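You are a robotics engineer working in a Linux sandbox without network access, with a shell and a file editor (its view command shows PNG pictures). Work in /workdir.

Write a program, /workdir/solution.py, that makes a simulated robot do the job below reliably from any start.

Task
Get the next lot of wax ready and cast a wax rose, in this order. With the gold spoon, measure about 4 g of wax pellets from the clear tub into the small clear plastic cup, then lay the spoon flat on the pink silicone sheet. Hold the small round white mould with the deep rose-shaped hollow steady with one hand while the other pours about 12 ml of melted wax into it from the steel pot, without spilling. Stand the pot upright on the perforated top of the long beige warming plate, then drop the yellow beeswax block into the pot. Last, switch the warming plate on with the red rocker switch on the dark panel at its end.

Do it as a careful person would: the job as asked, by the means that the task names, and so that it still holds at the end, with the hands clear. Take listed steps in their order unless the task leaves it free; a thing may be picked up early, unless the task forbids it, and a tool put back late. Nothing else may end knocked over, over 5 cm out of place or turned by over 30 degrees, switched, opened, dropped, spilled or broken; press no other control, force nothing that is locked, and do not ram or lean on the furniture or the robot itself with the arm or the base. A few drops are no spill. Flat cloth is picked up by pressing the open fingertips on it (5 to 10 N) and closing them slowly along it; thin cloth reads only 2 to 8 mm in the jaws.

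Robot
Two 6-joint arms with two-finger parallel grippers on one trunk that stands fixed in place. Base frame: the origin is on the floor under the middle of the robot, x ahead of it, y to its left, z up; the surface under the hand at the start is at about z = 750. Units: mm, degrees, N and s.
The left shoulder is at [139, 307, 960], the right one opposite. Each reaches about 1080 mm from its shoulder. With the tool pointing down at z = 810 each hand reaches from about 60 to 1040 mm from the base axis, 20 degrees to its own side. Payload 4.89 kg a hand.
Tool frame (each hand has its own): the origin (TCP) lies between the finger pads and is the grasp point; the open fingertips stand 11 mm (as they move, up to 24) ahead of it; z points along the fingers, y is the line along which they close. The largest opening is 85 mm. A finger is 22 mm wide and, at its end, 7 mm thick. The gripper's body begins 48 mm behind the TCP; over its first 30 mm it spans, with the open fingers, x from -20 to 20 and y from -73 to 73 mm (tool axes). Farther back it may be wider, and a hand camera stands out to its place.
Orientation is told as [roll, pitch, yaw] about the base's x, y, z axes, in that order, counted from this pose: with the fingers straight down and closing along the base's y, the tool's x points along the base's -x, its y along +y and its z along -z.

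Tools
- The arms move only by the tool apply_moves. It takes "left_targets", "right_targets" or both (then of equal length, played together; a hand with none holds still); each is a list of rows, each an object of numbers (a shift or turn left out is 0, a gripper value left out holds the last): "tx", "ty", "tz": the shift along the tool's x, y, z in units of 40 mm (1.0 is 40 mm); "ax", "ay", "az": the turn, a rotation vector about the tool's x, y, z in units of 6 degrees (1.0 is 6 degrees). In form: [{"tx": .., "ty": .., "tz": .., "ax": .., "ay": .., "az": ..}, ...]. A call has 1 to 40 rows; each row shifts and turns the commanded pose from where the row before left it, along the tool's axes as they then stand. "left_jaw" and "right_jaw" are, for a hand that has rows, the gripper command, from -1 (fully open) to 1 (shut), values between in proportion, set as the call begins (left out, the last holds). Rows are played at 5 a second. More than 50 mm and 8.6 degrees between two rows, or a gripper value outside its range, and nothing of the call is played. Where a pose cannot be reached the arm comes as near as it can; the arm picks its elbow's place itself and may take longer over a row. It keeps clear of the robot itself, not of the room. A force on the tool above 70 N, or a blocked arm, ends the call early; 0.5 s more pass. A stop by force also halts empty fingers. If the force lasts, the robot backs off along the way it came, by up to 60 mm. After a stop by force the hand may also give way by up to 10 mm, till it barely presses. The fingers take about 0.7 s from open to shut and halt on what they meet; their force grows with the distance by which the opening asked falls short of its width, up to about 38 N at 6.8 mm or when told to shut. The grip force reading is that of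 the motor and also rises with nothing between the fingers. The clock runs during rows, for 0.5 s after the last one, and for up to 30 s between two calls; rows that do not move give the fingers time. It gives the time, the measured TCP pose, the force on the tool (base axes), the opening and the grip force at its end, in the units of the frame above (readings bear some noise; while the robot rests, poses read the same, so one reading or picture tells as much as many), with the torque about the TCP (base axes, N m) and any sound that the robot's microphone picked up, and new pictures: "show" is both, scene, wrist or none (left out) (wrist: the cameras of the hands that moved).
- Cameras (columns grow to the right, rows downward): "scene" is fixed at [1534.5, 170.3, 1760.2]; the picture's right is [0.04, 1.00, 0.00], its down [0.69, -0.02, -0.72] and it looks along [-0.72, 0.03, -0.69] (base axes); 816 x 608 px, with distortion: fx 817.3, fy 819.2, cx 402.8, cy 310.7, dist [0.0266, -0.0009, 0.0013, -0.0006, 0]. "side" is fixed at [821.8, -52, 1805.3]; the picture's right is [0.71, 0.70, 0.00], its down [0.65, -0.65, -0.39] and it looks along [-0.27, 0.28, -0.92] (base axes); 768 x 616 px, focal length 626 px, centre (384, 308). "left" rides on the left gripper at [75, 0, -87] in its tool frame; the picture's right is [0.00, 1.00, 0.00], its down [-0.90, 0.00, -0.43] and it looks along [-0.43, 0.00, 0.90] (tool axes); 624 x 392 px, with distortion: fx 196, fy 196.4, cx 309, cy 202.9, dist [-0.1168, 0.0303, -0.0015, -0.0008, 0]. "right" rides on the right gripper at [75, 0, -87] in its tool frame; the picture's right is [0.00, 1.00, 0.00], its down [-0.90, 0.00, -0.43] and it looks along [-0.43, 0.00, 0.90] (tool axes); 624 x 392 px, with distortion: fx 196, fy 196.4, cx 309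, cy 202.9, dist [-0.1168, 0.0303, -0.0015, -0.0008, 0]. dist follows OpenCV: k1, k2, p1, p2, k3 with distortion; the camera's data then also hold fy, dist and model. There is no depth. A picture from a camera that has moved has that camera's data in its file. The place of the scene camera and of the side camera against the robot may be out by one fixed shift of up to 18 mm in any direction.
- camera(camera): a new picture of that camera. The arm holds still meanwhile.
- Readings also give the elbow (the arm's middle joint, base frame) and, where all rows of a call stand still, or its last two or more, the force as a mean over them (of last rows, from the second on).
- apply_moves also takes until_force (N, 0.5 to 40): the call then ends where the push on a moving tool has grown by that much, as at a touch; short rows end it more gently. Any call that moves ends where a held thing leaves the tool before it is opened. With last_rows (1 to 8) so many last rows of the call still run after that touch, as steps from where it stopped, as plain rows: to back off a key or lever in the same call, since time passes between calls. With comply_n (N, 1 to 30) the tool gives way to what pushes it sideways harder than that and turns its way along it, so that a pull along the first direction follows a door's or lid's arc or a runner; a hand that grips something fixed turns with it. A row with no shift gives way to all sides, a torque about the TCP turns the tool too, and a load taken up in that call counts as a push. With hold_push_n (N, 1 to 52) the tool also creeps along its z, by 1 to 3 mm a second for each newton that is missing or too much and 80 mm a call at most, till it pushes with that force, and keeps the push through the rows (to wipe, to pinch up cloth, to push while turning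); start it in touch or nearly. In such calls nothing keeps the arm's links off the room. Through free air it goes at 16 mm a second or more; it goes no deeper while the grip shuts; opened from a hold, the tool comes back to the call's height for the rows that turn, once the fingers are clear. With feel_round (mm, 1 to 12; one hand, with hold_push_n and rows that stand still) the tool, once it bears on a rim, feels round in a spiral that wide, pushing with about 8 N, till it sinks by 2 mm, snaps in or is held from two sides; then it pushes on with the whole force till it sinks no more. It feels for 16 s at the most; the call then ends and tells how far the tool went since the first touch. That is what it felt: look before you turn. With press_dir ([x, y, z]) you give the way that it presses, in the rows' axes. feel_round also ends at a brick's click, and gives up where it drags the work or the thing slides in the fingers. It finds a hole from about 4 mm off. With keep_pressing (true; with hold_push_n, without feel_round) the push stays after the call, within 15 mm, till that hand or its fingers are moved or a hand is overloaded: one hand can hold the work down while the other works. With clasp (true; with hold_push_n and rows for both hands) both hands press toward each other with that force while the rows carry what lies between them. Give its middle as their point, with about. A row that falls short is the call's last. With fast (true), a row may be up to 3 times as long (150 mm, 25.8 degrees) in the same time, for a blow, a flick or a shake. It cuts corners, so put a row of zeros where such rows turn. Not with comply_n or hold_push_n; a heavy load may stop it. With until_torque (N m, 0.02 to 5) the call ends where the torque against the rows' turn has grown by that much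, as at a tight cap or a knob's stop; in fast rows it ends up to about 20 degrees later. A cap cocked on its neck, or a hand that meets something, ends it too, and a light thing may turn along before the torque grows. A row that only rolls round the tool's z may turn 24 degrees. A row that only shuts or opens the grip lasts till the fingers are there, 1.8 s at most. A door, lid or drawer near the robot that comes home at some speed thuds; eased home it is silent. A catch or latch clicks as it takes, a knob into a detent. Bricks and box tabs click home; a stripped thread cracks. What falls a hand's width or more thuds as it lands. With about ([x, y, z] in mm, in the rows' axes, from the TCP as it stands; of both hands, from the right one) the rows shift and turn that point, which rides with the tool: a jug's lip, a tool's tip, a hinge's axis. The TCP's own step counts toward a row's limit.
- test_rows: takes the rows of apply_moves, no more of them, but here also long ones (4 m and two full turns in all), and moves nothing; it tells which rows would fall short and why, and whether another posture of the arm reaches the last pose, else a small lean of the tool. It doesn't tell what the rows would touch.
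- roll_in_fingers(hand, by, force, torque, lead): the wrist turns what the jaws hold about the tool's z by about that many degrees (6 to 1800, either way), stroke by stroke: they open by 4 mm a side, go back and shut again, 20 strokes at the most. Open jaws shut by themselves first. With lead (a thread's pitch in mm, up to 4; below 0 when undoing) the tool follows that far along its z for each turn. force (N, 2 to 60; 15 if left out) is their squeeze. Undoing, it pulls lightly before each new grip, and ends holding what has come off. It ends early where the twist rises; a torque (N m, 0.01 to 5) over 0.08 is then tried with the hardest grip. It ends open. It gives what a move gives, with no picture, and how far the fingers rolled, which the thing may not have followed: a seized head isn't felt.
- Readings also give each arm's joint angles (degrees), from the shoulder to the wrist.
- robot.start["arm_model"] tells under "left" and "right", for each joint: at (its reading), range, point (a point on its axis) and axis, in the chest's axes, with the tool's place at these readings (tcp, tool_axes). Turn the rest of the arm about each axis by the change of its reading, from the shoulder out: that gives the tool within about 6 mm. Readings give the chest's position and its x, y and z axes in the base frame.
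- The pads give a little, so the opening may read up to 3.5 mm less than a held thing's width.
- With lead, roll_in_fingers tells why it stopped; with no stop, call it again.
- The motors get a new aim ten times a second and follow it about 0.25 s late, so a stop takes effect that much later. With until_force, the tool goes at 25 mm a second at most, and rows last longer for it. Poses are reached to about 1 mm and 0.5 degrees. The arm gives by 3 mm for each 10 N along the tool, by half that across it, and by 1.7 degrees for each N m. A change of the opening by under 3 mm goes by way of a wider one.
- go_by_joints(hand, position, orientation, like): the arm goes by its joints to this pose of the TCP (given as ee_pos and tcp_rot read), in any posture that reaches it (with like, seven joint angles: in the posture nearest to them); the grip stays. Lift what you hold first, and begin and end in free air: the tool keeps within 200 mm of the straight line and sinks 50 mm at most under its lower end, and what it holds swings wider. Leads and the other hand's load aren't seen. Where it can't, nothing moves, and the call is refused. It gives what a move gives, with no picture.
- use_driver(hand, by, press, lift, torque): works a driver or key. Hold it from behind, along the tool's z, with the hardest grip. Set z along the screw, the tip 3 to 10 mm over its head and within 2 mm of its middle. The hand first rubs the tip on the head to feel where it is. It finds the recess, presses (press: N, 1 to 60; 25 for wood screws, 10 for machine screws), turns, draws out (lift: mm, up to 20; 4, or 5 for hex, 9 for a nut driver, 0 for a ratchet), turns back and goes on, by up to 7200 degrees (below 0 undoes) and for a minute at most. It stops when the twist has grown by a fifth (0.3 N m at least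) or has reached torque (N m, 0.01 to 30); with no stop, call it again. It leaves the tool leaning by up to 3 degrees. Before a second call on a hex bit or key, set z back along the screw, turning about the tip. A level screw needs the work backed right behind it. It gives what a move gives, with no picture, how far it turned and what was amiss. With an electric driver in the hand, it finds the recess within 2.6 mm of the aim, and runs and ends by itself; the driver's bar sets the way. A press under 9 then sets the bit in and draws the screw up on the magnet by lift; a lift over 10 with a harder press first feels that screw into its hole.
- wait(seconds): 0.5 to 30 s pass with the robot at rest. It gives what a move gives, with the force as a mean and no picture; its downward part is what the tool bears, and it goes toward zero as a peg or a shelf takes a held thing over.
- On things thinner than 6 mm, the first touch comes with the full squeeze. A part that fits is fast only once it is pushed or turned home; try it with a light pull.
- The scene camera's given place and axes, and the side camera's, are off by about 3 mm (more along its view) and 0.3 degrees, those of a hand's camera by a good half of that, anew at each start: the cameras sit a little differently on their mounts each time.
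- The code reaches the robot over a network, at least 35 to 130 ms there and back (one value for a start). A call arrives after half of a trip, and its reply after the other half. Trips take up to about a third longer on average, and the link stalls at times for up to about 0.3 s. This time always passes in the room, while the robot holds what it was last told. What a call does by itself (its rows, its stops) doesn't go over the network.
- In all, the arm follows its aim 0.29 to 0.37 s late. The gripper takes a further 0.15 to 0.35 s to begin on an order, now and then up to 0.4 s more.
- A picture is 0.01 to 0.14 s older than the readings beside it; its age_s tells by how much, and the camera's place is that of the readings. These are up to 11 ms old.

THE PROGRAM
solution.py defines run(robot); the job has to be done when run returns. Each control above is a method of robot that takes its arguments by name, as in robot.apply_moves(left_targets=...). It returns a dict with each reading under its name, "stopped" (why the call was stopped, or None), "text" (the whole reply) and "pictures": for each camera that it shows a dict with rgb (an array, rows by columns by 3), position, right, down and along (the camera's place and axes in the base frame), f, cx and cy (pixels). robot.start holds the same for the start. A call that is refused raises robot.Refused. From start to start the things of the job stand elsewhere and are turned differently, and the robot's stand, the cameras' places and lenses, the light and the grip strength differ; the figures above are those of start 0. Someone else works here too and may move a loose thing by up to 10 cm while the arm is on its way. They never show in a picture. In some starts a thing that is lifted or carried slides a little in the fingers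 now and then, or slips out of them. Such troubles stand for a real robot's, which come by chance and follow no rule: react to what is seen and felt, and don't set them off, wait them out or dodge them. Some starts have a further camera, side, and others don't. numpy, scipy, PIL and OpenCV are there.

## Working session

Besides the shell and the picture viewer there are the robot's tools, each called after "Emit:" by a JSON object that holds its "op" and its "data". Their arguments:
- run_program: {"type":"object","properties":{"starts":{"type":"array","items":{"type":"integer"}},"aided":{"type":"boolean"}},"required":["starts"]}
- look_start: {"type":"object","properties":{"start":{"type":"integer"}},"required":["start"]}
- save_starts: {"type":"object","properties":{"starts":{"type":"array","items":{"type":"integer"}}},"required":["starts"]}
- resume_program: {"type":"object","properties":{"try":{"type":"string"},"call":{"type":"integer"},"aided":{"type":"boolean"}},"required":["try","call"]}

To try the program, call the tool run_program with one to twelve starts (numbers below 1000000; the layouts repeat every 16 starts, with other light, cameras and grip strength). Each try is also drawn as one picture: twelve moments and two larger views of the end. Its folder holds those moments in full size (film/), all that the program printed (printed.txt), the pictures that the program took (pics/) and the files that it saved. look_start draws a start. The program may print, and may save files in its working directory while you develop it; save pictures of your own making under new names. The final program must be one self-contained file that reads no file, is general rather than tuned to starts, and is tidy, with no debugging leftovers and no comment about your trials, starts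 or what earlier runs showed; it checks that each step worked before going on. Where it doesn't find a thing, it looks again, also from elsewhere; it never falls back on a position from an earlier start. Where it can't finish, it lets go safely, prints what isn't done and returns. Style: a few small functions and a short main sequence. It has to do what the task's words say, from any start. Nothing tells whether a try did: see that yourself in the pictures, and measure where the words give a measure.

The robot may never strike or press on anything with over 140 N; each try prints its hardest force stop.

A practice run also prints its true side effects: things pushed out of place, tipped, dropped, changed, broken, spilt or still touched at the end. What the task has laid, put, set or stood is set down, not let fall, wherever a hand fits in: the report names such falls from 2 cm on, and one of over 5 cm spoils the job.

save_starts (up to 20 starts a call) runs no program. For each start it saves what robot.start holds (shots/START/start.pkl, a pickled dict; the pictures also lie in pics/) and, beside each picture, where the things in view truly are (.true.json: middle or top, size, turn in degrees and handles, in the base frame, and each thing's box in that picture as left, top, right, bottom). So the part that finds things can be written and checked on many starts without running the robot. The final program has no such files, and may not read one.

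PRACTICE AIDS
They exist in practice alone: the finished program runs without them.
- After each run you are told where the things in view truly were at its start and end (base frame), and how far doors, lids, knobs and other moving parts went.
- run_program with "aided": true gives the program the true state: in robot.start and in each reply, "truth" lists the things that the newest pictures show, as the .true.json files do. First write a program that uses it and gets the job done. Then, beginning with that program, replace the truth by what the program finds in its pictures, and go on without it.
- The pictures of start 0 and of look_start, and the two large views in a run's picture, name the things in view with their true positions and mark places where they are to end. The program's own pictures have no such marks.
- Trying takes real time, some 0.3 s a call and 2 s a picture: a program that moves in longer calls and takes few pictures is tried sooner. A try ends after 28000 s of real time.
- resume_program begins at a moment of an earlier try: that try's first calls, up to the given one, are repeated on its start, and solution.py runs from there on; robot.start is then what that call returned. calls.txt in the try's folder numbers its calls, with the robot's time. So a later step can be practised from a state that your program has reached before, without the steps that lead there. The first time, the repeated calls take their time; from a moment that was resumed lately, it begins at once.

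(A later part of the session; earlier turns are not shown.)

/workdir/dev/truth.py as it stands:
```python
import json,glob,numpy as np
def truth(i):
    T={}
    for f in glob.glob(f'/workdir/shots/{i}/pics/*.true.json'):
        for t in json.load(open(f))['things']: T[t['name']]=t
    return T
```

```bash
cd /workdir; cat src/e_find.py
```

```text
# ---------------------------------------------------------------- finding things
# A thing is a few flat shapes, each at its own height and each standing out from its margin in some quality.
# A shape gives the distance to its edge, negative inside.

def qualities(picture):
    """For each pixel, from 0 to 1, how dark, how yellow and so on it is beside the white table."""
    if "qualities" not in picture:
        image = colours(picture, 0.7)
        bench = image[:240].reshape(-1, 3)
        red, green, blue = cv2.split(image - np.median(bench[bench[:, 2] > np.percentile(bench[:, 2], 60)], 0))
        shade = -(red + green + blue) / 3
        detail = shade - blur(shade, 1.5)
        grey = ramp(shade, 0.15, 0.35) * ramp(shade, 1.3, 1) * ramp(abs(green - blue), 0.3, 0.15)
        picture["qualities"] = {
            "dark": ramp(shade, 0.1, 0.5), "brown": ramp(shade, 0.1, 0.5) * ramp(red - blue, 0.03, 0.15),
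            "yellow": ramp(green - blue, 0.15, 0.55), "pink": ramp(blue - green, 0.1, 0.25) * ramp(red - green, 0.2, 0.5),
            "red": ramp(red - green, 0.3, 0.6) * ramp(red - blue, 0.3, 0.5), "dots": ramp(detail, 0, 0.04),
            "edge": ramp(np.hypot(*np.gradient(shade)), 0.01, 0.04),
            "grainy": grey * ramp(np.sqrt(cv2.cornerMinEigenVal(detail, 5).clip(0)), 0.002, 0.008)}
    return picture["qualities"]


def disc(radius, lobes=0.0):
    return lambda x, y: np.hypot(x, y) - radius - lobes * np.cos(5 * np.arctan2(y, x))


def box(half_x, half_y):
    return lambda x, y: np.maximum(abs(x) - half_x, abs(y) - half_y)


def border(shape, half_width):
    return lambda x, y: abs(shape(x, y) + 1) - half_width


def spoon_shape(x, y):
    return np.minimum(np.hypot(x / 1.48, y) - 10.5, box(62, np.where(x < -118, 4, 2.2))(x + 75, y))


def rim_shape(x, y):
    return np.hypot(x, y) - np.maximum(67.2, 74 - 0.35 * abs(x))


def wires_shape(x, y):
    return box(55, 3)(x - 132, abs(y) - np.interp(x, (70, 190), (16, 11)))


def holes_shape(x, y):
    x, y = x + 5 + 0.038 * y, y + 3.5 - 0.038 * x
    return disc(2)(x - 13 * np.clip(np.round(x / 13), -2, 2), y - 13.5 * np.clip(np.round(y / 13.5), -5, 5))


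# name: (the least score, how far it extends, its headings, [(shape, height over its frame, quality, margin)])
LOOKS = {"plate": (0.35, 90, range(-12, 13, 3), [(holes_shape, 0, "dots", 14)]),
         "sheet": (0.55, 160, range(-45, 46, 3), [(box(108, 79), 0, "pink", 20)]),
         "tub": (0.28, 70, [0], [(disc(43), 27, "grainy", 25), (border(disc(51), 3), 70, "edge", 5)]),
         "pot": (0.27, 200, range(0, 360, 4), [(rim_shape, 61.5, "brown", 12), (border(rim_shape, 2.5), 61.5, "edge", 5),
                                               (wires_shape, 68, "edge", 10)]),
         "mould": (0.62, 36, range(0, 72, 12), [(disc(24.5, 2), 36, "dark", 6)]),
         "block": (0.62, 38, range(0, 180, 10), [(box(22.5, 15), 16, "yellow", 8)]),
         "spoon": (0.4, 148, range(0, 360, 3), [(spoon_shape, -2, "yellow", 8)]),
         "switch": (0.35, 20, [0], [(box(8, 6), -5, "red", 6)]),
         "cup": (0.5, 30, [0], None)}
LEVELS = {"plate": 109, "sheet": 8, "spoon": 7}


def plan_points(count, scale):
    steps = scale * np.arange(-count, count + 1)
    return np.stack(np.meshgrid(steps, steps, 0), -1)[:, :, 0]


def shape_scores(picture, name, places, scale, headings):
    """How well a thing's shapes stand out, for each heading at each place of a grid."""
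    _, extent, _, layers = LOOKS[name]
    inner, outer = int(extent / scale), len(places) // 2
    stencil, points = plan_points(inner, scale), plan_points(inner + outer, scale) + places[outer, outer]
    smoothing = 0.4 * scale * picture["f"] / (picture["position"][2] - places[0, 0, 2])
    scores = np.ones((len(headings), *places.shape[:2]))
    for shape, height, quality, margin in layers:
        plan = np.nan_to_num(sample(blur(qualities(picture)[quality], smoothing), project(picture, points + height * UP)))
        for score, heading in zip(scores, headings):
            edge = shape(*np.moveaxis(apply(frame(heading=-heading), stencil)[..., :2], -1, 0))
            inside, around = ramp(edge, scale / 2, -scale / 2), ramp(edge - margin, scale / 2, -scale / 2)
            kernel = inside / inside.sum() - (around - inside) / (around - inside).sum()
            score *= cv2.matchTemplate(plan, kernel.astype(np.float32), cv2.TM_CCORR).clip(0) ** (1 / len(layers))
    return scores


def cup_scores(picture, places):
    """The clear cup shows only as a slight, sharp step in brightness all round its rim, with plain table outside."""
    image = blur(cv2.morphologyEx(brightness(picture), cv2.MORPH_OPEN, np.ones((3, 3))), 0.5)
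    step, votes = (picture["position"][2] - TABLE - 45) / 110, []
    for outward in ring(1, 0, 32):
        inside, outside, beyond = (sample(image, project(picture, places + (27 + k * step) * outward + 45 * UP)) for k in (-1, 1, 3))
        votes.append(ramp(outside - inside - 2.5 * abs(beyond - outside), 0, 0.018) * (outside - inside < 0.15))
    return np.nan_to_num(votes).mean(0)[None]


def match(picture, name, centre, half, scale, headings, allowed=lambda places: 1):
    places = plan_points(int(half / scale), scale) + centre
    scores = cup_scores(picture, places) if name == "cup" else shape_scores(picture, name, places, scale, headings)
    scores *= allowed(places)
    turn, row, column = np.unravel_index(scores.argmax(), scores.shape)
    return scores.max(), frame(places[row, column], headings[turn])


def refine(picture, name, pose, half=8):
    turns = np.unique(np.linspace(-1, 1, 9) * np.ptp(LOOKS[name][2][:2]))
    return match(picture, name, pose[:3, 3], half, (picture["position"][2] - pose[2, 3]) / 300, heading_of(pose) + turns)


def find(name, pictures, things):
    """The pose of a thing in the picture that shows it best, or None. Loose things lie this side of the plate."""
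    def allowed(places):
        free = (places[..., 0] > 270) & (places[..., 1] < 680)
        if name not in ("plate", "sheet"):
            free &= places[..., 0] < things["plate"][0, 3] - 60
        for other in {"pot", "tub", "mould", "block"} & set(things) - {name}:
            free &= norm(places - things[other][:3, 3], axis=-1) > BULK[other][0][4]
        return free

    least, extent, headings, _ = LOOKS[name]
    found = []
    for picture in pictures:
        centre = np.array([*picture["position"][:2], TABLE + LEVELS.get(name, 0)])
        height = picture["position"][2] - centre[2]
        _, pose = match(picture, name, centre, 0.8 * height, max(height / 170, extent / 50), headings, allowed)
        found.append(refine(picture, name, pose, 15 if name == "plate" else 8))
    score, pose = max(found, key=lambda fit: fit[0])
    return pose if score > least else None


def find_near(name, picture, pose):
    score, pose = refine(picture, name, match(picture, name, pose[:3, 3], 30, 1.5, LOOKS[name][2])[1])
    return pose if score > LOOKS[name][0] else None


def find_rim(picture, pose):
    """The exact pose of the pot where it stands upright near a pose, or None."""
    starts = [pose @ shift(x, y) for x in (-14, 0, 14) for y in (-14, 0, 14)]
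    fit, share = best_fit(picture, brightness(picture), starts, pot_outline(), [4, 4, 2, 0.01, 0.01, 2])
    return level(fit, pose[2, 3] - TABLE) if share > 0.5 else None


def find_close(name, picture, things):
    """The pose of a thing in a picture from close by, or None. What lies off the table is sought near its last place."""
    raised = name in things and things[name][2, 3] > TABLE + LEVELS.get(name, 0) + 4
    pose = things[name] if raised else find(name, [picture], things)
    if name == "pot" and pose is not None:
        return find_rim(picture, pose)
    return find_near(name, picture, pose) if raised else pose


# ---------------------------------------------------------------- measuring

PELLET = 0.04  # grams
MOST_SAG = 15  # how far the pot may slide in the fingers before it is gripped anew


def spoonful(hand):
    """Measure how the level spoon sits in the fingers; gives the grams of pellets, from how much gold they hide."""
    picture, nominal = hand.look(), hand.tool() @ inv(LOADS["spoon"][0])
    gold, expected = ramp(colours(picture, 0.6) @ np.float32([1, 0, -1]), 0.3, 1.3), hand.tool() @ inv(hand.grip)
    for slides in ([(0, 0, 0)], itertools.product((-10, 0, 10), (-8, 0, 8), (-24, -12, 0, 12))):
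        bowl, share = best_fit(picture, gold / 2, [expected @ shift(*slide) for slide in slides], spoon_outline(), [3, 2, 2, 0.1, 0.1, 0.1])
        if share > 0.3:
            break
    else:
        raise Failed("the spoon's bowl is not seen")
    if share > 0.65:
        x, y, z = (inv(nominal) @ bowl)[:3, 3]
        hand.grip = inv(frame((x, y, z), *np.degrees(np.arctan2((y, -z), 103 + x)))) @ LOADS["spoon"][0]
    inside = np.array([ring(radius, 0) * (15, 10, 1) for radius in np.sqrt(np.linspace(0.02, 0.98, 25))])
    hidden = np.mean(sample(gold, project(picture, apply(bowl, inside))) < 0.15)
    return PELLET * np.interp(hidden, (0.05, 0.06, 0.35, 0.62, 0.88, 1), (0, 1, 9, 23, 33, 37))


def wax_cast(hand):
    """Measure where the held mould stands; gives the ml of wax in it, from the height of the tinted line on its far wall."""
    picture = hand.look()
    _, mould = match(picture, "mould", hand.things["mould"][:3, 3], 9, 0.5, range(0, 72, 4))
    mould, share = fit_outline(picture, brightness(picture), mould, hollow_outline(), [3, 3, 4, 0.01, 0.01, 5], (5, 4, 3, 2, 2))
    if share < 0.6:
        raise Failed("the mould's hollow is not seen")
    hand.things["mould"] = level(mould, 0)
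    camera, heights = apply(inv(mould), np.array([picture["position"]]))[0] * (1, 1, 0), np.arange(12, 34, 0.25)
    far = ring(1, 0, 60) @ camera < 0.3 * norm(camera)
    tint = colours(picture, 0.8) @ np.float32([-0.7, 1, -0.3])
    rings = [sample(tint, project(picture, apply(mould, np.array([ring(21 + out, z, 60)[far] for z in heights])))).mean(1)
             for out in (-1.8, -0.9, 0.9, 1.8)]
    line = np.dot((0.5, 0.5, -0.5, -0.5), rings)
    return np.interp(heights[line.argmax()], (13, 15.3, 21.4, 30), (1, 2.6, 8, 19)) if line.max() > 0.007 else 0


def pot_sag(hand):
    """Measure how the pot hangs in the fingers; gives the mm that it has slid down in them."""
    picture, pot = hand.look(), hand.tool() @ inv(hand.grip)
    nominal = hand.tool() @ inv(LOADS["pot"][0]) @ shift(68, 0, 60)
    starts = [nominal @ frame((-0.4 * sag, 0, -sag), pitch=-droop) @ shift(-68, 0, -60)
              for sag in (-8, 0, 10, 20, 30, 40) for droop in (-8, -2, 4, 10, 16)]
    fit, share = best_fit(picture, brightness(picture), [pot] + starts, pot_outline(), [3, 2, 3, 1, 3, 1])
    moved = norm(apply(fit, pot_outline()) - apply(pot, pot_outline()), axis=1).max()
    if share > 0.62 and moved > 3:
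        pot, hand.grip = fit, inv(fit) @ hand.tool()
    return -(inv(nominal) @ pot @ shift(68, 0, 60))[2, 3]
```

```bash
cd /workdir; head -c 29000 src/f_steps.py
```

```text
# ---------------------------------------------------------------- looking, taking and setting down

HEADINGS = range(0, 360, 15)


def lookout(x, y, heading=0.0, height=330):
    """The upright tool pose whose camera is straight above a place."""
    return tool((x, y, TABLE + height), heading) @ shift(-75)


def survey(job):
    """Look the bench over from above; what is not found so is sought from closer by."""
    pictures = []
    for hand, x, y in [(job.right, 450, -50), (job.right, 450, -280), (job.left, 450, 480), (job.left, 450, 230), (job.left, 780, 340)]:
        hand.travel(lookout(x, y))
        pictures.append(hand.look())
    for name in ("plate", "sheet", "tub", "pot", "mould", "block", "spoon", "cup"):
        pose = find(name, pictures, job.things)
        if pose is not None:
            job.things[name] = pose
        else:
            hand = job.right if name in ("pot", "mould") else job.left
            hand.other.park()
            locate(hand, name)


def search(hand, name):
    """Pictures from where the hand is, then from around a thing's last place, then from all over the bench."""
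    yield hand.look()
    places = [(x, y) for y in (340, 520, 160, -20, -200, -360)[::hand.side] for x in (560, 400, 760)]
    if name in hand.things:
        last = hand.things[name][:2, 3]
        places = [last + aside for aside in ((0, 0), (0, 110), (110, 0), (0, -110), (-110, 0))] + places
    for x, y in places:
        try:
            hand.travel(hand.choose([(0, [lookout(x, y, heading, 260) @ inv(hand.grip)]) for heading in HEADINGS])[0])
        except NoRoom:
            continue
        yield hand.look()


def locate(hand, name):
    for picture in search(hand, name):
        pose = find_close(name, picture, hand.things)
        if pose is not None:
            hand.things[name] = pose
            return picture
    raise Failed(f"the {name} was not found")


def approach(hand, name, ways, **options):
    """Go to the start of the best of some ways laid out in a thing's frame, till a look finds the thing unmoved."""
    for _ in range(5):
        expected = hand.things[name]
        way = hand.choose([(handicap, expected @ way) for handicap, way in ways], (name,))
        hand.travel(way[0], **options)
        locate(hand, name)
        way = hand.things[name] @ inv(expected) @ way
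        if distance(way[0], hand.pose()) < 15:
            return way
    raise Failed(f"the {name} does not stay put")


def pick_up(hand, name, turns, hover, opening, widths, lift):
    """Grip a thing and lift it. The turns are (handicap, degrees) for the grips that will do."""
    if hand.held == name:
        return
    hand.other.park()
    grip = LOADS[name][0]
    grips = [(handicap, frame(grip[:3, 3], turn) @ shift(*-grip[:3, 3]) @ grip) for handicap, turn in turns]
    way = approach(hand, name, [(handicap, [pose @ shift(z=-hover), pose @ shift(z=-25), pose]) for handicap, pose in grips],
                   opening=opening)
    hand.move(*way[:2], step=20)
    if name == "spoon":
        hand.move(way[2] @ shift(z=-7), step=10)
        hand.move(way[2] @ shift(z=5), step=1.5, until_force=2)
    elif hand.move(way[2], step=10, until_force=4):
        raise Failed(f"the {hand.name} hand met something on its way to the {name}")
    hand.move(rest=6, opening=0)
    if not widths[0] < hand.width() < widths[1]:
        raise Failed(f"the {hand.name} hand missed the {name}")
    hand.carry(name)
    hand.move(shift(z=lift) @ hand.pose(), step=10)


def set_down(hand, pose):
    """Lower what is held till it touches, let go and draw back."""
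    if not (hand.move(shift(z=12) @ pose, step=5, until_force=4) or hand.move(shift(z=-20) @ pose, step=1.5, until_force=2.5)):
        raise Failed(f"the {hand.held} touched nothing")
    let_go(hand, pose)


def let_go(hand, pose):
    hand.things[hand.held] = level(hand.pose(), pose[2, 3] - TABLE)
    hand.carry(None)
    hand.move(rest=5, opening=hand.width() + 16)
    hand.move(hand.aim @ shift(z=-80), step=15)


def put_aside(hand):
    """Set what is held down on the nearest free place of the table."""
    start, far_edge = hand.pose(), hand.things["plate"][0, 3] - 160
    places = [frame((x, y, TABLE + LEVELS.get(hand.held, 0)), heading_of(start) + turn)
              for x in far_edge - np.array([0, 60, 120, 180]) for y in range(-300, 550, 60) for turn in (0, -60, 60)]
    way = hand.choose([(distance(place, start) / 20, [shift(z=45) @ place, place]) for place in places])
    hand.travel(way[0], turn=5)
    set_down(hand, way[1])


def withdraw(hand):
    """Come clear of the work: an empty hand opens and draws back, a load is raised and set level."""
    pose = hand.pose()
    if hand.held == "pot":
        hand.move(level(pose, pose[2, 3] - TABLE + 30), step=10, turn=3)
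    elif hand.held:
        hand.move(shift(z=80) @ pose, level(pose, pose[2, 3] - TABLE + 80), step=10, turn=4)
    elif pose[2, 3] < TABLE + 200:
        hand.move(rest=5, opening=min(hand.width() + 20, 85))
        hand.move(pose @ shift(z=-30), shift(z=45) @ pose @ shift(z=-65), step=15)


# ---------------------------------------------------------------- the pellets

def bowl_path(heading, stages):
    """Spoon poses over a vessel from (distance past its middle, height, nose-down pitch)."""
    return frame(heading=heading) @ np.array([frame((ahead, 0, height), pitch=pitch) for ahead, height, pitch in stages])


SCOOP = [(42, 110, 0), (-5, 100, 40), (-5, 80, 55), (-5, 40, 55), (8, 19, 55), (20, 18, 41), (22, 30, 34), (22, 45, 25),
         (22, 65, 10), (22, 88, 0)]
TIP_IN = [(42, 95, 0), (-3, 80, 0), (-3, 58, 0), (-3, 50, 25), (-3, 45, 45), (-3, 42, 70), (-3, 70, 55)]


def take_spoon(hand):
    pick_up(hand, "spoon", [(2 * abs(turn), turn) for turn in (0, -7, 7, -12, 12)], 100, 22, (2.5, 9), 70)
    return spoonful(hand)


def scoop(hand, at_most):
    """Take a spoonful from the tub and tip back what is too much; gives its grams."""
    way = approach(hand, "tub", [(0, bowl_path(heading, SCOOP)) for heading in HEADINGS])
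    spoonful(hand)
    hand.move(*way[1:4], step=15)
    hand.move(*way[4:8], step=6, turn=3)
    hand.move(*way[8:], step=10, turn=4)
    grams = spoonful(hand)
    for pitch in range(28, 70, 4):
        if grams <= at_most:
            break
        hand.move(way[-1] @ frame((-22, 0, -18), pitch=20), way[-1] @ frame((-22, 0, -26), pitch=pitch), step=10, turn=4, rest=2)
        hand.move(way[-1] @ frame((-22, 0, -18), pitch=20), way[-1], step=10, turn=4)
        grams = spoonful(hand)
    return grams


def tip_into_cup(job):
    """Empty the spoon into the cup and count what went in."""
    hand = job.left
    way = approach(hand, "cup", [(0, bowl_path(heading, TIP_IN)) for heading in HEADINGS])
    grams = spoonful(hand)
    hand.move(*way[1:3], step=12)
    hand.move(*way[3:6], step=10, turn=4, rest=3)
    job.grams += grams
    hand.move(way[6], way[0], step=15)
    job.grams -= spoonful(hand)


def measure_pellets(job):
    take_spoon(job.left)
    for _ in range(12):
        if job.grams > 3.65:
            locate(job.left, "cup")
            return
        if scoop(job.left, 4.35 - job.grams) > 0.05:
            tip_into_cup(job)
    raise Failed("the spoon takes up too little")


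def lay_spoon(job):
    hand = job.left
    take_spoon(hand)
    ways = [(abs(turn) / 2, [frame((0, 0, height), end + turn) @ shift(60) for height in (110, 40)])
            for end in (0, 180) for turn in (0, -15, 15, -30, 30)]
    way = approach(hand, "sheet", ways)
    spoonful(hand)
    hand.move(*way, step=15)
    set_down(hand, shift(z=-33) @ way[1])
    locate(hand, "spoon")
    if distance(job.things["spoon"] @ shift(-60), job.things["sheet"]) > 40:
        raise Failed("the spoon does not lie in the middle of the sheet")


# ---------------------------------------------------------------- the casting

def pouring(mould, azimuth, spout, tilt, back=0.0):
    """The pot tilted over one spout (1 or -1), whose lip points along the azimuth at the mould's middle."""
    height = np.interp(tilt, (0, 25, 42, 60), (106, 88, 65, 57))
    return frame(above(mould, height), azimuth) @ shift(-back) @ frame(heading=-90 * spout, roll=-spout * tilt) @ shift(0, -63 * spout, -61)


def pour_path(mould, azimuth, spout, tilt):
    return np.array([pouring(mould, azimuth, spout, *stage) for stage in ((0, 70), (25, 45), (42, 0), (tilt, 0))])


def hold_path(mould, azimuth):
    hold = tool(above(mould, 23), azimuth, 62) @ shift(z=-5)
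    return np.array([shift(z=45) @ hold @ shift(z=-65), shift(z=3) @ hold @ shift(z=-55), hold])


def plan_casting(left, right):
    """From where to pour and from where to hold the mould, so that the arms have room and the pot stays over the table."""
    mould, blocks = left.things["mould"], obstacles(left.things, ("mould",))
    load, plans = carried(inv(right.grip), POT), []
    for spout, azimuth in itertools.product((1, -1), range(0, 360, 10)):
        way = pour_path(mould, azimuth, spout, 58)
        tools, overhang = way @ right.grip, max(left.things["plate"][0, 3] - 410 - way[0, 0, 3], 0)
        room = clearance(right.side, tools, blocks, load)
        for aside in (-15, 0, 15, 30, 45, 60) if room > 0 else ():
            hold = hold_path(mould, azimuth + spout * aside)
            least = min(room, clearance(left.side, hold, blocks, other=body(right.side, tools).reshape(-1, 4)),
                        ball_gap(carried(hold[-1], HAND), carried(tools, load).reshape(-1, 4)) + 15)
            plans.append((least / (1 + overhang / 50), azimuth, spout, azimuth + spout * aside))
    for room, azimuth, spout, hold_azimuth in sorted(plans, reverse=True)[:40]:
        if room > 0 and right.route(pouring(mould, azimuth, spout, 0, 70))[0] >= 0:
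            return azimuth, spout, hold_azimuth
    raise NoRoom("there is no room to pour")


def take_pot(hand):
    """Have the pot level and well in hand; if it has slid, set it down and grip it anew."""
    for _ in range(3):
        pick_up(hand, "pot", [(3 * abs(turn), turn) for turn in (0, -6, 6)], 70, 52, (30, 42), 45)
        sag = pot_sag(hand)
        hand.move(level(hand.pose(), max(hand.pose()[2, 3] - TABLE, 45)), step=10, turn=3)
        if sag < MOST_SAG:
            return
        hand.other.park()
        put_aside(hand)
    raise Failed("the pot keeps sliding in the fingers")


def hold_mould(left, right):
    """Bring the pot beside the mould and close the free hand round it; gives the pour's azimuth and spout."""
    for _ in range(4):
        left.park()
        expected = left.things["mould"]
        azimuth, spout, hold_azimuth = plan_casting(left, right)
        right.travel(pouring(expected, azimuth, spout, 0, 70), turn=5)
        left.travel(hold_path(expected, hold_azimuth)[0], opening=85)
        locate(left, "mould")
        way = hold_path(left.things["mould"], hold_azimuth)
        if distance(way[0], left.pose()) < 15:
            left.move(way[1], step=15)
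            if left.move(way[2], step=10, until_force=4):
                raise Failed("the left hand met something on its way to the mould")
            left.move(rest=7, opening=60)
            if left.width() < 61.5:
                raise Failed("the left hand missed the mould")
            return azimuth, spout
    raise Failed("the mould does not stay put")


def pour_once(hand, azimuth, spout, tilt):
    """Tilt the pot over the mould till the wax has run, and right it again. Nothing runs yet where the grip is checked."""
    way = pour_path(hand.things["mould"], azimuth, spout, tilt)
    for stages in (way[:1], way[:3]):
        hand.move(*stages, step=12, turn=3)
        if pot_sag(hand) > MOST_SAG:
            raise Failed("the pot slid in the fingers")
    hand.move(way[2], step=5, turn=2)
    hand.move(way[3], turn=0.6, rest=20)
    hand.move(way[2], turn=2, rest=3)
    hand.move(way[1], way[0], step=12, turn=3)


def cast_rose(job):
    """Pour a little further each time, till the mould holds enough."""
    take_pot(job.right)
    azimuth, spout = hold_mould(job.left, job.right)
    volume, tilt = wax_cast(job.left), 49
    while volume < 10.7:
        if tilt > 57:
            raise Failed("too little wax runs from the pot")
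        pour_once(job.right, azimuth, spout, tilt)
        volume = wax_cast(job.left)
        tilt += np.clip((12 - volume) / 4.5, 0.5, 2.2)
    withdraw(job.left)


# ---------------------------------------------------------------- the warming plate

def stand_pot(job):
    hand = job.right
    job.left.park()
    take_pot(hand)
    way = hand.choose([(30 * (20 < heading < 160), [job.things["plate"] @ frame((0, 0, 30), heading)]) for heading in HEADINGS], ("plate",))
    hand.travel(way[0], turn=5)
    pot_sag(hand)
    hand.move(way[0], step=10, turn=3)
    set_down(hand, shift(z=-30) @ way[0])
    locate(hand, "pot")
    if distance(job.things["pot"], job.things["plate"]) > 20:
        raise Failed("the pot does not stand in the middle of the plate")


def take_block(job):
    """Pick the block up with whichever hand has room for it; gives that hand."""
    for hand in sorted((job.left, job.right), key=lambda hand: not hand.held):
        with suppress(NoRoom):
            pick_up(hand, "block", [(0, 0), (0, 180)], 90, 50, (24, 35), 45)
            return hand
    raise NoRoom("neither hand has room at the block")


def drop_block(job):
    hand = take_block(job)
    way = approach(hand, "pot", [(0, [frame(heading=heading) @ shift(*place) for place in ((50, 0, 110), (0, 0, 85), (0, 0, 20))])
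                                 for heading in HEADINGS])
    hand.move(*way[1:], step=15)
    let_go(hand, shift(z=-17) @ way[2])
    hand.move(way[0] @ LOADS["block"][0])
    locate(hand, "block")


def switch_on(job):
    hand = job.left
    job.right.park()
    job.things["switch"] = job.things["plate"] @ shift(60, 169, -73)
    press = tool((0, 0, 0), 90, 45) @ shift(-11, 0, -24)
    way = approach(hand, "switch", [(0, [shift(0, y, z) @ press for y, z in ((50, 25), (15, 0), (-10, 0))])], opening=50)
    clicks = hand.clicks
    hand.move(way[1], step=15, rest=3, opening=0)
    hand.move(way[2], step=1.5, until_force=8)
    hand.move(way[1], way[0], step=15)
    if hand.clicks == clicks:
        raise Failed("the switch did not click")


# ---------------------------------------------------------------- the job

STEPS = [(survey, "find the things"), (measure_pellets, "measure 4 g of pellets into the cup"),
         (lay_spoon, "lay the spoon on the sheet"), (cast_rose, "pour 12 ml of wax into the mould"),
         (stand_pot, "stand the pot on the plate"), (drop_block, "drop the block into the pot"),
         (switch_on, "switch the plate on")]


class Job:
    """The hands, the things seen, and how far the work has come."""

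    def __init__(self, robot):
        self.robot, self.things, self.grams = robot, {}, 0.0
        self.left, self.right = Hand(robot, "left", 1, self.things), Hand(robot, "right", -1, self.things)
        self.left.other, self.right.other = self.right, self.left

    def works(self, action, subject):
        try:
            action(subject)
            return True
        except (Failed, self.robot.Refused) as trouble:
            print(f"{action.__name__}: {trouble}")
            return False

    def attempt(self, step):
        for _ in range(5):
            if self.works(step, self):
                return True
            for hand in (self.right, self.left):
                self.works(withdraw, hand)
        return False

    def clear_hands(self):
        for hand in sorted((self.left, self.right), key=lambda hand: bool(hand.held)):
            if not hand.held or self.works(put_aside, hand):
                self.works(Hand.park, hand)


def run(robot):
    job, to_do = Job(robot), list(STEPS)
    while to_do and job.attempt(to_do[0][0]):
        to_do.pop(0)
    job.clear_hands()
    if to_do:
        print("Not done:", "; ".join(words for _, words in to_do))
```

```bash
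cd /workdir; ls; ls dev runs | head -120; cat dev/log.py dev/trace.py dev/D.py; cat dev/dry.py
```

```text
__pycache__
dev
mk.sh
pics
runs
shots
solution.py
src
start0
dev:
D.py
S.py
aid.py
base.py
cam.py
dry.py
fit.py
kin.py
log.py
mont.py
shots.py
trace.py
truth.py

runs:
002_start0
003_start0
004_start0
005_start4
006_start4
007_start20
007_start4
009_start100
009_start116
009_start132
009_start148
009_start164
009_start180
009_start20
009_start36
009_start4
009_start52
009_start68
009_start84
010_start0
010_start1
010_start14
010_start2
010_start3
010_start9
011_start10
011_start11
011_start12
011_start13
011_start15
011_start17
011_start18
011_start4
011_start5
011_start6
011_start7
011_start8
012_start11
012_start17
012_start4
012_start6
013_start12
013_start32
013_start33
013_start34
013_start35
013_start37
013_start38
013_start39
013_start40
013_start41
013_start42
013_start43


# ======== development wrapper
import os, sys, pickle, traceback, time
LOG = []; SHOTS = []
def note(*a):
    line = ' '.join(str(np.round(x, 2).tolist()) if isinstance(x, (np.ndarray, float, np.floating)) else str(x) for x in a)
    open('log.txt', 'a').write(line + '\n')
def chain():
    f = sys._getframe(2); names = []
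    while f and f.f_code.co_name != 'run':
        if f.f_code.co_name not in ('move', 'wrapped', '<genexpr>', '<listcomp>', 'real_run'): names.append(f.f_code.co_name)
        f = f.f_back
    return '/'.join(names[::-1])
class Proxy:
    def __init__(s, r): s.r = r; s.start = r.start; s.Refused = r.Refused; s.n = 0; s.truth = {}; s.job = None
    def __getattr__(s, name):
        def call(**kw):
            r = getattr(s.r, name)(**kw); s.n += 1; tag = chain()
            h = 'left' if 'left_targets' in kw or kw.get('camera') == 'left' else 'right'
            extra = [l for l in r['text'].split('\n') if not l.startswith(('time_s', 'left', 'right', 'chest', 'truth'))]
            note(s.n, r['time_s'], tag, h[0], len(kw.get(h + '_targets', ())), r[h + '_ee_pos'], r[h + '_tcp_rot'], 'F', r[h + '_wrist_force'], 'w', r[h + '_gripper_width'], r[h + '_grip_force'], str(extra)[:260] if extra else '')
            if r.get('pictures'):
                s.truth = {t['name']: t for t in r.get('truth', [])}
                for c, p in r['pictures'].items():
                    hand = getattr(s.job, c, None)
                    SHOTS.append(dict(n=s.n, tag=tag, cam=c, t=r['time_s'], truth=s.truth, pic={**{k: v for k, v in p.items() if k != 'rgb'}, 'png': cv2.imencode('.png', p['rgb'])[1]},
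                        reply={k: v for k, v in r.items() if k.startswith(('left_', 'right_'))}, things=dict(s.job.left.things), held=hand and hand.held, grip=hand and hand.grip, extra=dict(EXTRA)))
            return r
        return call
EXTRA = {}
real_run, real_job = run, Job
def Job(robot):
    robot.job = real_job(robot); return robot.job
def run(robot):
    global PROXY, START
    PROXY = Proxy(robot); t0 = time.time()
    try: START = int(os.getcwd().split('start')[-1].split('_')[0])
    except ValueError: START = 0
    try: real_run(PROXY)
    except Exception as e:
        note(traceback.format_exc()); print('EXC', repr(e))
    pickle.dump(SHOTS, open('shots.pkl', 'wb'))

NAMES = dict(plate='warming plate top', sheet='pink silicone mould sheet', tub='tub of wax pellets', pot='steel melting pot', mould='white rose mould',
             block='yellow beeswax block', spoon='gold wax spoon', cup='small weighing cup', switch='red warming plate switch')
def true_pose(name, t):
    if name == 'plate': return frame(t['top'])
    if name == 'switch': return frame(t['handles'][0])
    x, y, z = t['centre']
    if name == 'sheet': return frame((x, y, 758))
    if name == 'pot': return frame((x, y, t['foot_top_z'][0]), t['yaw']) @ shift(-41)
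    if name == 'spoon': return frame((x, y, 757), t['yaw'] + 180) @ shift(60)
    return frame((x, y, 750), t['yaw'] if name == 'block' else 0)
def _trace(name, show):
    f = globals()[name]
    def wrapped(*a, **k):
        r = f(*a, **k); note('>>', name, *show(r, *a)); return r
    wrapped.__name__ = name
    globals()[name] = wrapped
def _found(r, name, pic, things):
    if r is None: return [name, 'NONE']
    out = [name, r[:3, 3], round(heading_of(r))]
    if name in things: out += ['moved', float(round(distance(r, things[name])))]
    t = PROXY.truth.get(NAMES[name])
    if t: out += ['err', (r - true_pose(name, t))[:2, 3]]
    return out
_trace('find_close', _found)
_trace('spoonful', lambda r, h: [float(r / PELLET), 'bowl', (LOADS['spoon'][0] @ inv(h.grip))[:3, 3], 'total', float(PROXY.job.grams)])
_trace('wax_cast', lambda r, h: [float(r), h.things['mould'][:2, 3]])
_trace('pot_sag', lambda r, h: [float(r), turn_between(inv(LOADS['pot'][0]), inv(h.grip))])
_trace('pour_once', lambda r, h, a, s, t: [a, s, float(t)])
_trace('tip_into_cup', lambda r, j: ['grams', float(j.grams)])
_init = Failed.__init__
Failed.__init__ = lambda s, *a: (note('>> FAILED', *a), _init(s, *a))[1]
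from dev.S import *
def alltruth(S):
    T={}
    for s in S:
        for k,v in s['truth'].items(): T.setdefault(k,v)
    return T
def offn(p,X): d=np.asarray(X)[:3]-p['position']; return np.degrees(np.arctan2(norm(d[:2]),-d[2]))
"""kinematic dry run of solution.py with true places"""
import sys,os,pickle,copy,numpy as np; sys.path.insert(0,'/workdir/dev')
from truth import truth
src=open('/workdir/solution.py').read()
DROOP=float(os.environ.get('DROOP',4))
def dry(i,seed=None):
    os.makedirs(f'/tmp/dry/start{i}',exist_ok=True); os.chdir(f'/tmp/dry/start{i}')
    if os.path.exists('log.txt'): os.remove('log.txt')
    g={}; exec(src,g); frame,DOWN,shift=g['frame'],g['DOWN'],g['shift']; Rotation=g['Rotation']
    T=copy.deepcopy(truth(i)); T['red warming plate switch']=dict(name='red warming plate switch',handles=[np.array(T['warming plate top']['top'])+[60,169,-73]])
    if seed is not None:
        rng=np.random.default_rng(seed*100+i); L=['tub of wax pellets','steel melting pot','white rose mould','yellow beeswax block','gold wax spoon','small weighing cup']
        def discs(n):
            t=T[n]; d=np.array([np.cos(np.radians(t['yaw'])),np.sin(np.radians(t['yaw']))]); c=np.array(t['centre'][:2])
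            return {'steel melting pot':[(c-41*d,74),(c+90*d,30),(c+130*d,25),(c-130*d,25)],'gold wax spoon':[(c+k*d,15) for k in(-60,-30,0,30,60)]}.get(n,[(c,t['size'][0]/2)])
        for n in rng.permutation(L)[:2]:
            old=dict(T[n])
            for k in range(200):
                a=rng.uniform(0,6.3); T[n]['centre']=list(np.array(old['centre'])+rng.uniform(50,100)*np.array([np.cos(a),np.sin(a),0])); T[n]['yaw']=old['yaw']+rng.uniform(-25,25)
                if all(300<c[0]-r and c[0]+r<(T['warming plate top']['top'][0]-85) and c[1]+r<640 for c,r in discs(n)) and all(np.linalg.norm(c-d)>r+s+20 for m in L if m!=n for c,r in discs(n) for d,s in discs(m)): break
            else: T[n]=old
    st=pickle.load(open(f'/workdir/shots/{i}/start.pkl','rb'))
    class R:
        class Refused(Exception): pass
        start=st; t=0; w={'left':85,'right':85}; spare=99
        P={h:frame(st[h+'_ee_pos'])@DOWN for h in('left','right')}
        def apply_moves(s,**kw):
            h='left' if 'left_targets' in kw else 'right'; c=g['chain'].__call__() if 0 else ''; f=sys._getframe()
            while f: c+=f.f_code.co_name+' '+str(f.f_locals.get('name','') if f.f_code.co_name=='pick_up' else ''); f=f.f_back
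            rows=kw[h+'_targets']; assert 0<len(rows)<=40; Ps=[s.P[h]]; stop=None
            if kw.get('until_force') in (2.5,8): rows=rows[:len(rows)//2]; stop='as much as was asked'
            for r in rows:
                t=np.array([r.get(k,0) for k in('tx','ty','tz')])*40; a=np.array([r.get(k,0) for k in('ax','ay','az')])*6
                assert np.linalg.norm(t)<50 and np.linalg.norm(a)<8.6
                M=np.eye(4); M[:3,3]=t; M[:3,:3]=Rotation.from_rotvec(a,degrees=True).as_matrix(); Ps.append(Ps[-1]@M)
            s.P[h]=Ps[-1]; s.t+=.6+.2*len(rows); s.spare=min(s.spare,g['posture'](1 if h=='left' else -1,np.array(Ps))[0])
            if h+'_jaw' in kw:
                w=(1-kw[h+'_jaw'])*42.5; s.w[h]=max(w,(4.3 if 'spoon' in c else 36 if 'pot' in c else 29) if 'pick_up' in c else 66 if 'hold_mould' in c else 0)
            j=g['PROXY'].job
            if j.right.held=='pot':
                p=s.P['right']@np.linalg.inv(j.right.grip); T['steel melting pot'].update(centre=list((p@[41,0,38,1])[:3]),yaw=g['heading_of'](p),foot_top_z=[p[2,3],0])
            r=dict(stopped=stop,text='',time_s=round(s.t,1),truth=list(copy.deepcopy(T).values()))
            for k in s.P: r.update({k+'_ee_pos':s.P[k][:3,3].round(1).tolist(),k+'_tcp_rot':Rotation.from_matrix((s.P[k]@DOWN)[:3,:3]).as_euler('xyz',degrees=True).round(2).tolist(),k+'_gripper_width':s.w[k],k+'_grip_force':0,k+'_wrist_force':[0,0,0],k+'_joint angles':[1]*7})
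            if 'show' in kw: r['pictures']={h:dict(st['pictures'][h],rgb=np.zeros((4,4,3),np.uint8))}
            return r
    def tpose(name):
        P=g['true_pose'](name,T[g['NAMES'][name]]); return P
    g['find']=lambda name,pics,things: tpose(name)
    g['find_close']=lambda name,pic,things: things[name] if name in things else tpose(name)
    def sag(hand): hand.look(); hand.grip=np.linalg.inv(shift(68,0,60)@frame(pitch=-DROOP)@shift(-68,0,-60))@g['LOADS']['pot'][0]; return 0
    g['pot_sag']=sag; cnt=[0,0]
    def spoonful(hand):
        hand.look(); f=sys._getframe(1); n=f.f_code.co_name; cnt[0]+=n=='tip_into_cup'
        return min(1.2,4.1-g['PROXY'].job.grams) if n=='scoop' or n=='tip_into_cup' and cnt[0]%2 else 0
    def wax(hand): hand.look(); cnt[1]+=1; return 4.*(cnt[1]-1)
    g['spoonful']=spoonful; g['wax_cast']=wax
    pc=g['plan_casting']; plan=[]
    def plan_casting(l,r):
        x=pc(l,r); m=l.things['mould']; B=g['obstacles'](l.things,('mould',)); tools=g['pour_path'](m,x[0],x[1],58)@r.grip; load=g['carried'](np.linalg.inv(r.grip),g['POT'])
        plan[:]=[*x,round(g['clearance'](-1,tools,B,load)),round(g['clearance'](1,g['hold_path'](m,x[2]),B,other=g['body'](-1,tools).reshape(-1,4)))]; return x
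    g['plan_casting']=plan_casting
    if os.path.exists('/workdir/dev/dry_patch.py'): exec(open('/workdir/dev/dry_patch.py').read(),g)
    low=[99,'']; br=g['Hand'].travel
    def travel(self,goal,**o):
        room=self.route(goal)[0]
        if room<low[0]: low[:]=room,g['chain']()
        br(self,goal,**o)
    g['Hand'].travel=travel
    import time; t=time.time(); r=R(); g['run'](r); print(i,seed,'t %.0f cpu %.1f spare %.0f room %.0f %s'%(r.t,time.time()-t,r.spare,low[0],low[1][14:40]),plan)
if __name__=='__main__':
    for seed in ([int(a) for a in sys.argv[1:]] or [None]):
        for i in range(16): dry(i,seed)
```

View /workdir/start0/pics/000_scene.png

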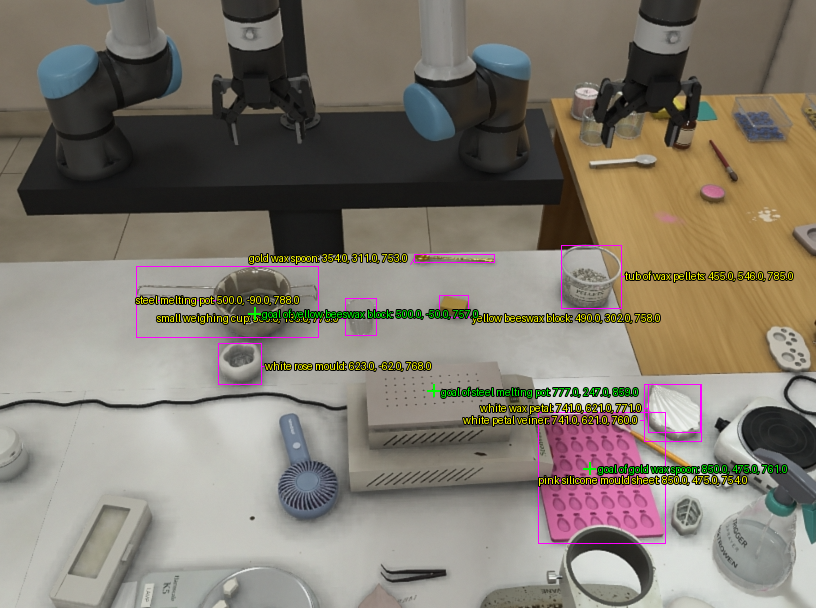

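```bash
cd /workdir; cat dev/S.py | head -40; cat dev/shots.py dev/mont.py; ls runs/013_start42 runs/013_start42/film; grep -n "pot_sag\|pour_once\|wax_cast\|FAILED" runs/013_start42/log.txt | grep ">>" | head -40
```

```text
import sys,glob; sys.path.insert(0,'/workdir/dev')
for f in sorted(glob.glob('/workdir/src/*.py')): exec(compile(open(f).read(),f,'exec'))
exec(open('/workdir/dev/aid.py').read().split('def find')[0])
from shots import *; from mont import mont
import cam
np.set_printoptions(suppress=True,precision=1,linewidth=170)
def toolof(s,h=None):
    h=h or s['cam']; r,p,y=s['reply'][h+'_tcp_rot']; return frame(s['reply'][h+'_ee_pos'],y,p,r)@DOWN
def tp(s,name):
    t=s['truth'].get(NAMES[name]); return None if t is None else true_pose(name,t)
def dots(im,p,X,col=(0,0,255),sc=1,off=(0,0)):
    for u,v in project(p,np.asarray(X,float).reshape(-1,3)):
        u=(u-off[0]+.5)*sc-.5; v=(v-off[1]+.5)*sc-.5
        if 0<=u<im.shape[1]-1 and 0<=v<im.shape[0]-1: im[int(round(v)),int(round(u))]=col
    return im
def segment(a,b,n=200): return np.linspace(a,b,n)
import pickle,cv2,numpy as np,glob
def shots(run,tag=None,cam=None):
    out=[]
    for s in pickle.load(open(f'/workdir/runs/{run}/shots.pkl','rb')):
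        if (tag is None or tag in s['tag']) and (cam is None or cam==s['cam']):
            p=s['pic']; p['rgb']=cv2.imdecode(p.pop('png'),1); s['run']=run; out.append(s)
    return out
def runs(*pre): return [r.split('/')[-2] for p in pre for r in sorted(glob.glob(f'/workdir/runs/{p}*/shots.pkl'),key=lambda r:int(r.split('start')[-1].split('/')[0].split('_')[0]))]
def bgr(s,crop=None):
    i=s['pic']['rgb'][:,:,::-1]
    return i if crop is None else i[crop[1]:crop[3],crop[0]:crop[2]]
import sys,cv2,numpy as np
def mont(ims,cols,out,scale=1,labels=None):
    h=max(i.shape[0] for i in ims); w=max(i.shape[1] for i in ims)
    rows=(len(ims)+cols-1)//cols
    M=np.zeros((rows*int(h*scale),cols*int(w*scale),3),np.uint8)
    for k,i in enumerate(ims):
        if i.ndim==2: i=np.dstack([i]*3)
        i=cv2.resize(i,None,fx=scale,fy=scale,interpolation=cv2.INTER_CUBIC)[:int(h*scale),:int(w*scale)].copy()
        if labels: cv2.putText(i,str(labels[k]),(4,14),0,.5,(0,255,255),1)
        y,x=(k//cols)*int(h*scale),(k%cols)*int(w*scale)
        M[y:y+i.shape[0],x:x+i.shape[1]]=i
    cv2.imwrite(out,M)
if __name__=='__main__':
    out,cols,scale=sys.argv[1],int(sys.argv[2]),float(sys.argv[3]); crop=None; fs=sys.argv[4:]
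    if ',' in fs[0]: crop=list(map(int,fs[0].split(','))); fs=fs[1:]
    ims=[cv2.imread(f) for f in fs]
    if crop: ims=[i[crop[1]:crop[3],crop[0]:crop[2]] for i in ims]
    mont(ims,cols,out,scale,[f.split('/')[-1] for f in fs])
runs/013_start42:
calls.txt
film
film.png
log.txt
pics
printed.txt
shots.pkl
solution.py

runs/013_start42/film:
00_0s.png
01_56s.png
02_77s.png
03_127s.png
04_184s.png
05_264s.png
06_336s.png
07_476s.png
08_664s.png
09_869s.png
10_966s.png
11_1099s.png
20:>> FAILED the spoon slipped out of the left hand
142:>> pot_sag -0.0 [0.0, 0.0, 0.0]
153:>> wax_cast 0.0 [429.88, -334.97]
156:>> pot_sag -0.0 [0.0, 0.0, 0.0]
159:>> pot_sag -0.0 [0.0, 0.0, 0.0]
164:>> pour_once 40 1 49.0
166:>> wax_cast 0.0 [429.75, -334.84]
169:>> pot_sag -0.0 [0.0, 0.0, 0.0]
172:>> pot_sag -0.0 [0.0, 0.0, 0.0]
177:>> pour_once 40 1 51.2
179:>> wax_cast 0.0 [429.77, -334.92]
182:>> pot_sag -0.0 [0.0, 0.0, 0.0]
185:>> pot_sag -0.0 [0.0, 0.0, 0.0]
190:>> pour_once 40 1 53.4
192:>> wax_cast 0.0 [429.77, -334.9]
195:>> pot_sag -0.0 [0.0, 0.0, 0.0]
198:>> pot_sag -0.0 [0.0, 0.0, 0.0]
204:>> pour_once 40 1 55.6
206:>> wax_cast 5.43 [429.8, -334.84]
207:>> FAILED too little wax runs from the pot
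212:>> pot_sag -0.0 [0.0, 0.0, 0.0]
223:>> wax_cast 5.43 [428.58, -334.54]
226:>> pot_sag 0.0 [0.0, 0.0, 0.0]
229:>> pot_sag -0.0 [0.0, 0.0, 0.0]
234:>> pour_once 40 1 49.0
236:>> wax_cast 5.21 [428.61, -334.43]
239:>> pot_sag -0.0 [0.0, 0.0, 0.0]
242:>> pot_sag 0.0 [0.0, 0.0, 0.0]
247:>> pour_once 40 1 50.51
249:>> wax_cast 5.65 [428.6, -334.44]
252:>> pot_sag 0.0 [0.0, 0.0, 0.0]
255:>> pot_sag -0.0 [0.0, 0.0, 0.0]
260:>> pour_once 40 1 51.92
262:>> wax_cast 5.21 [428.57, -334.42]
265:>> pot_sag -0.0 [0.0, 0.0, 0.0]
268:>> pot_sag 0.0 [0.0, 0.0, 0.0]
273:>> pour_once 40 1 53.43
275:>> wax_cast 5.43 [428.6, -334.4]
278:>> pot_sag 0.0 [0.0, 0.0, 0.0]
281:>> pot_sag 0.0 [0.0, 0.0, 0.0]
```

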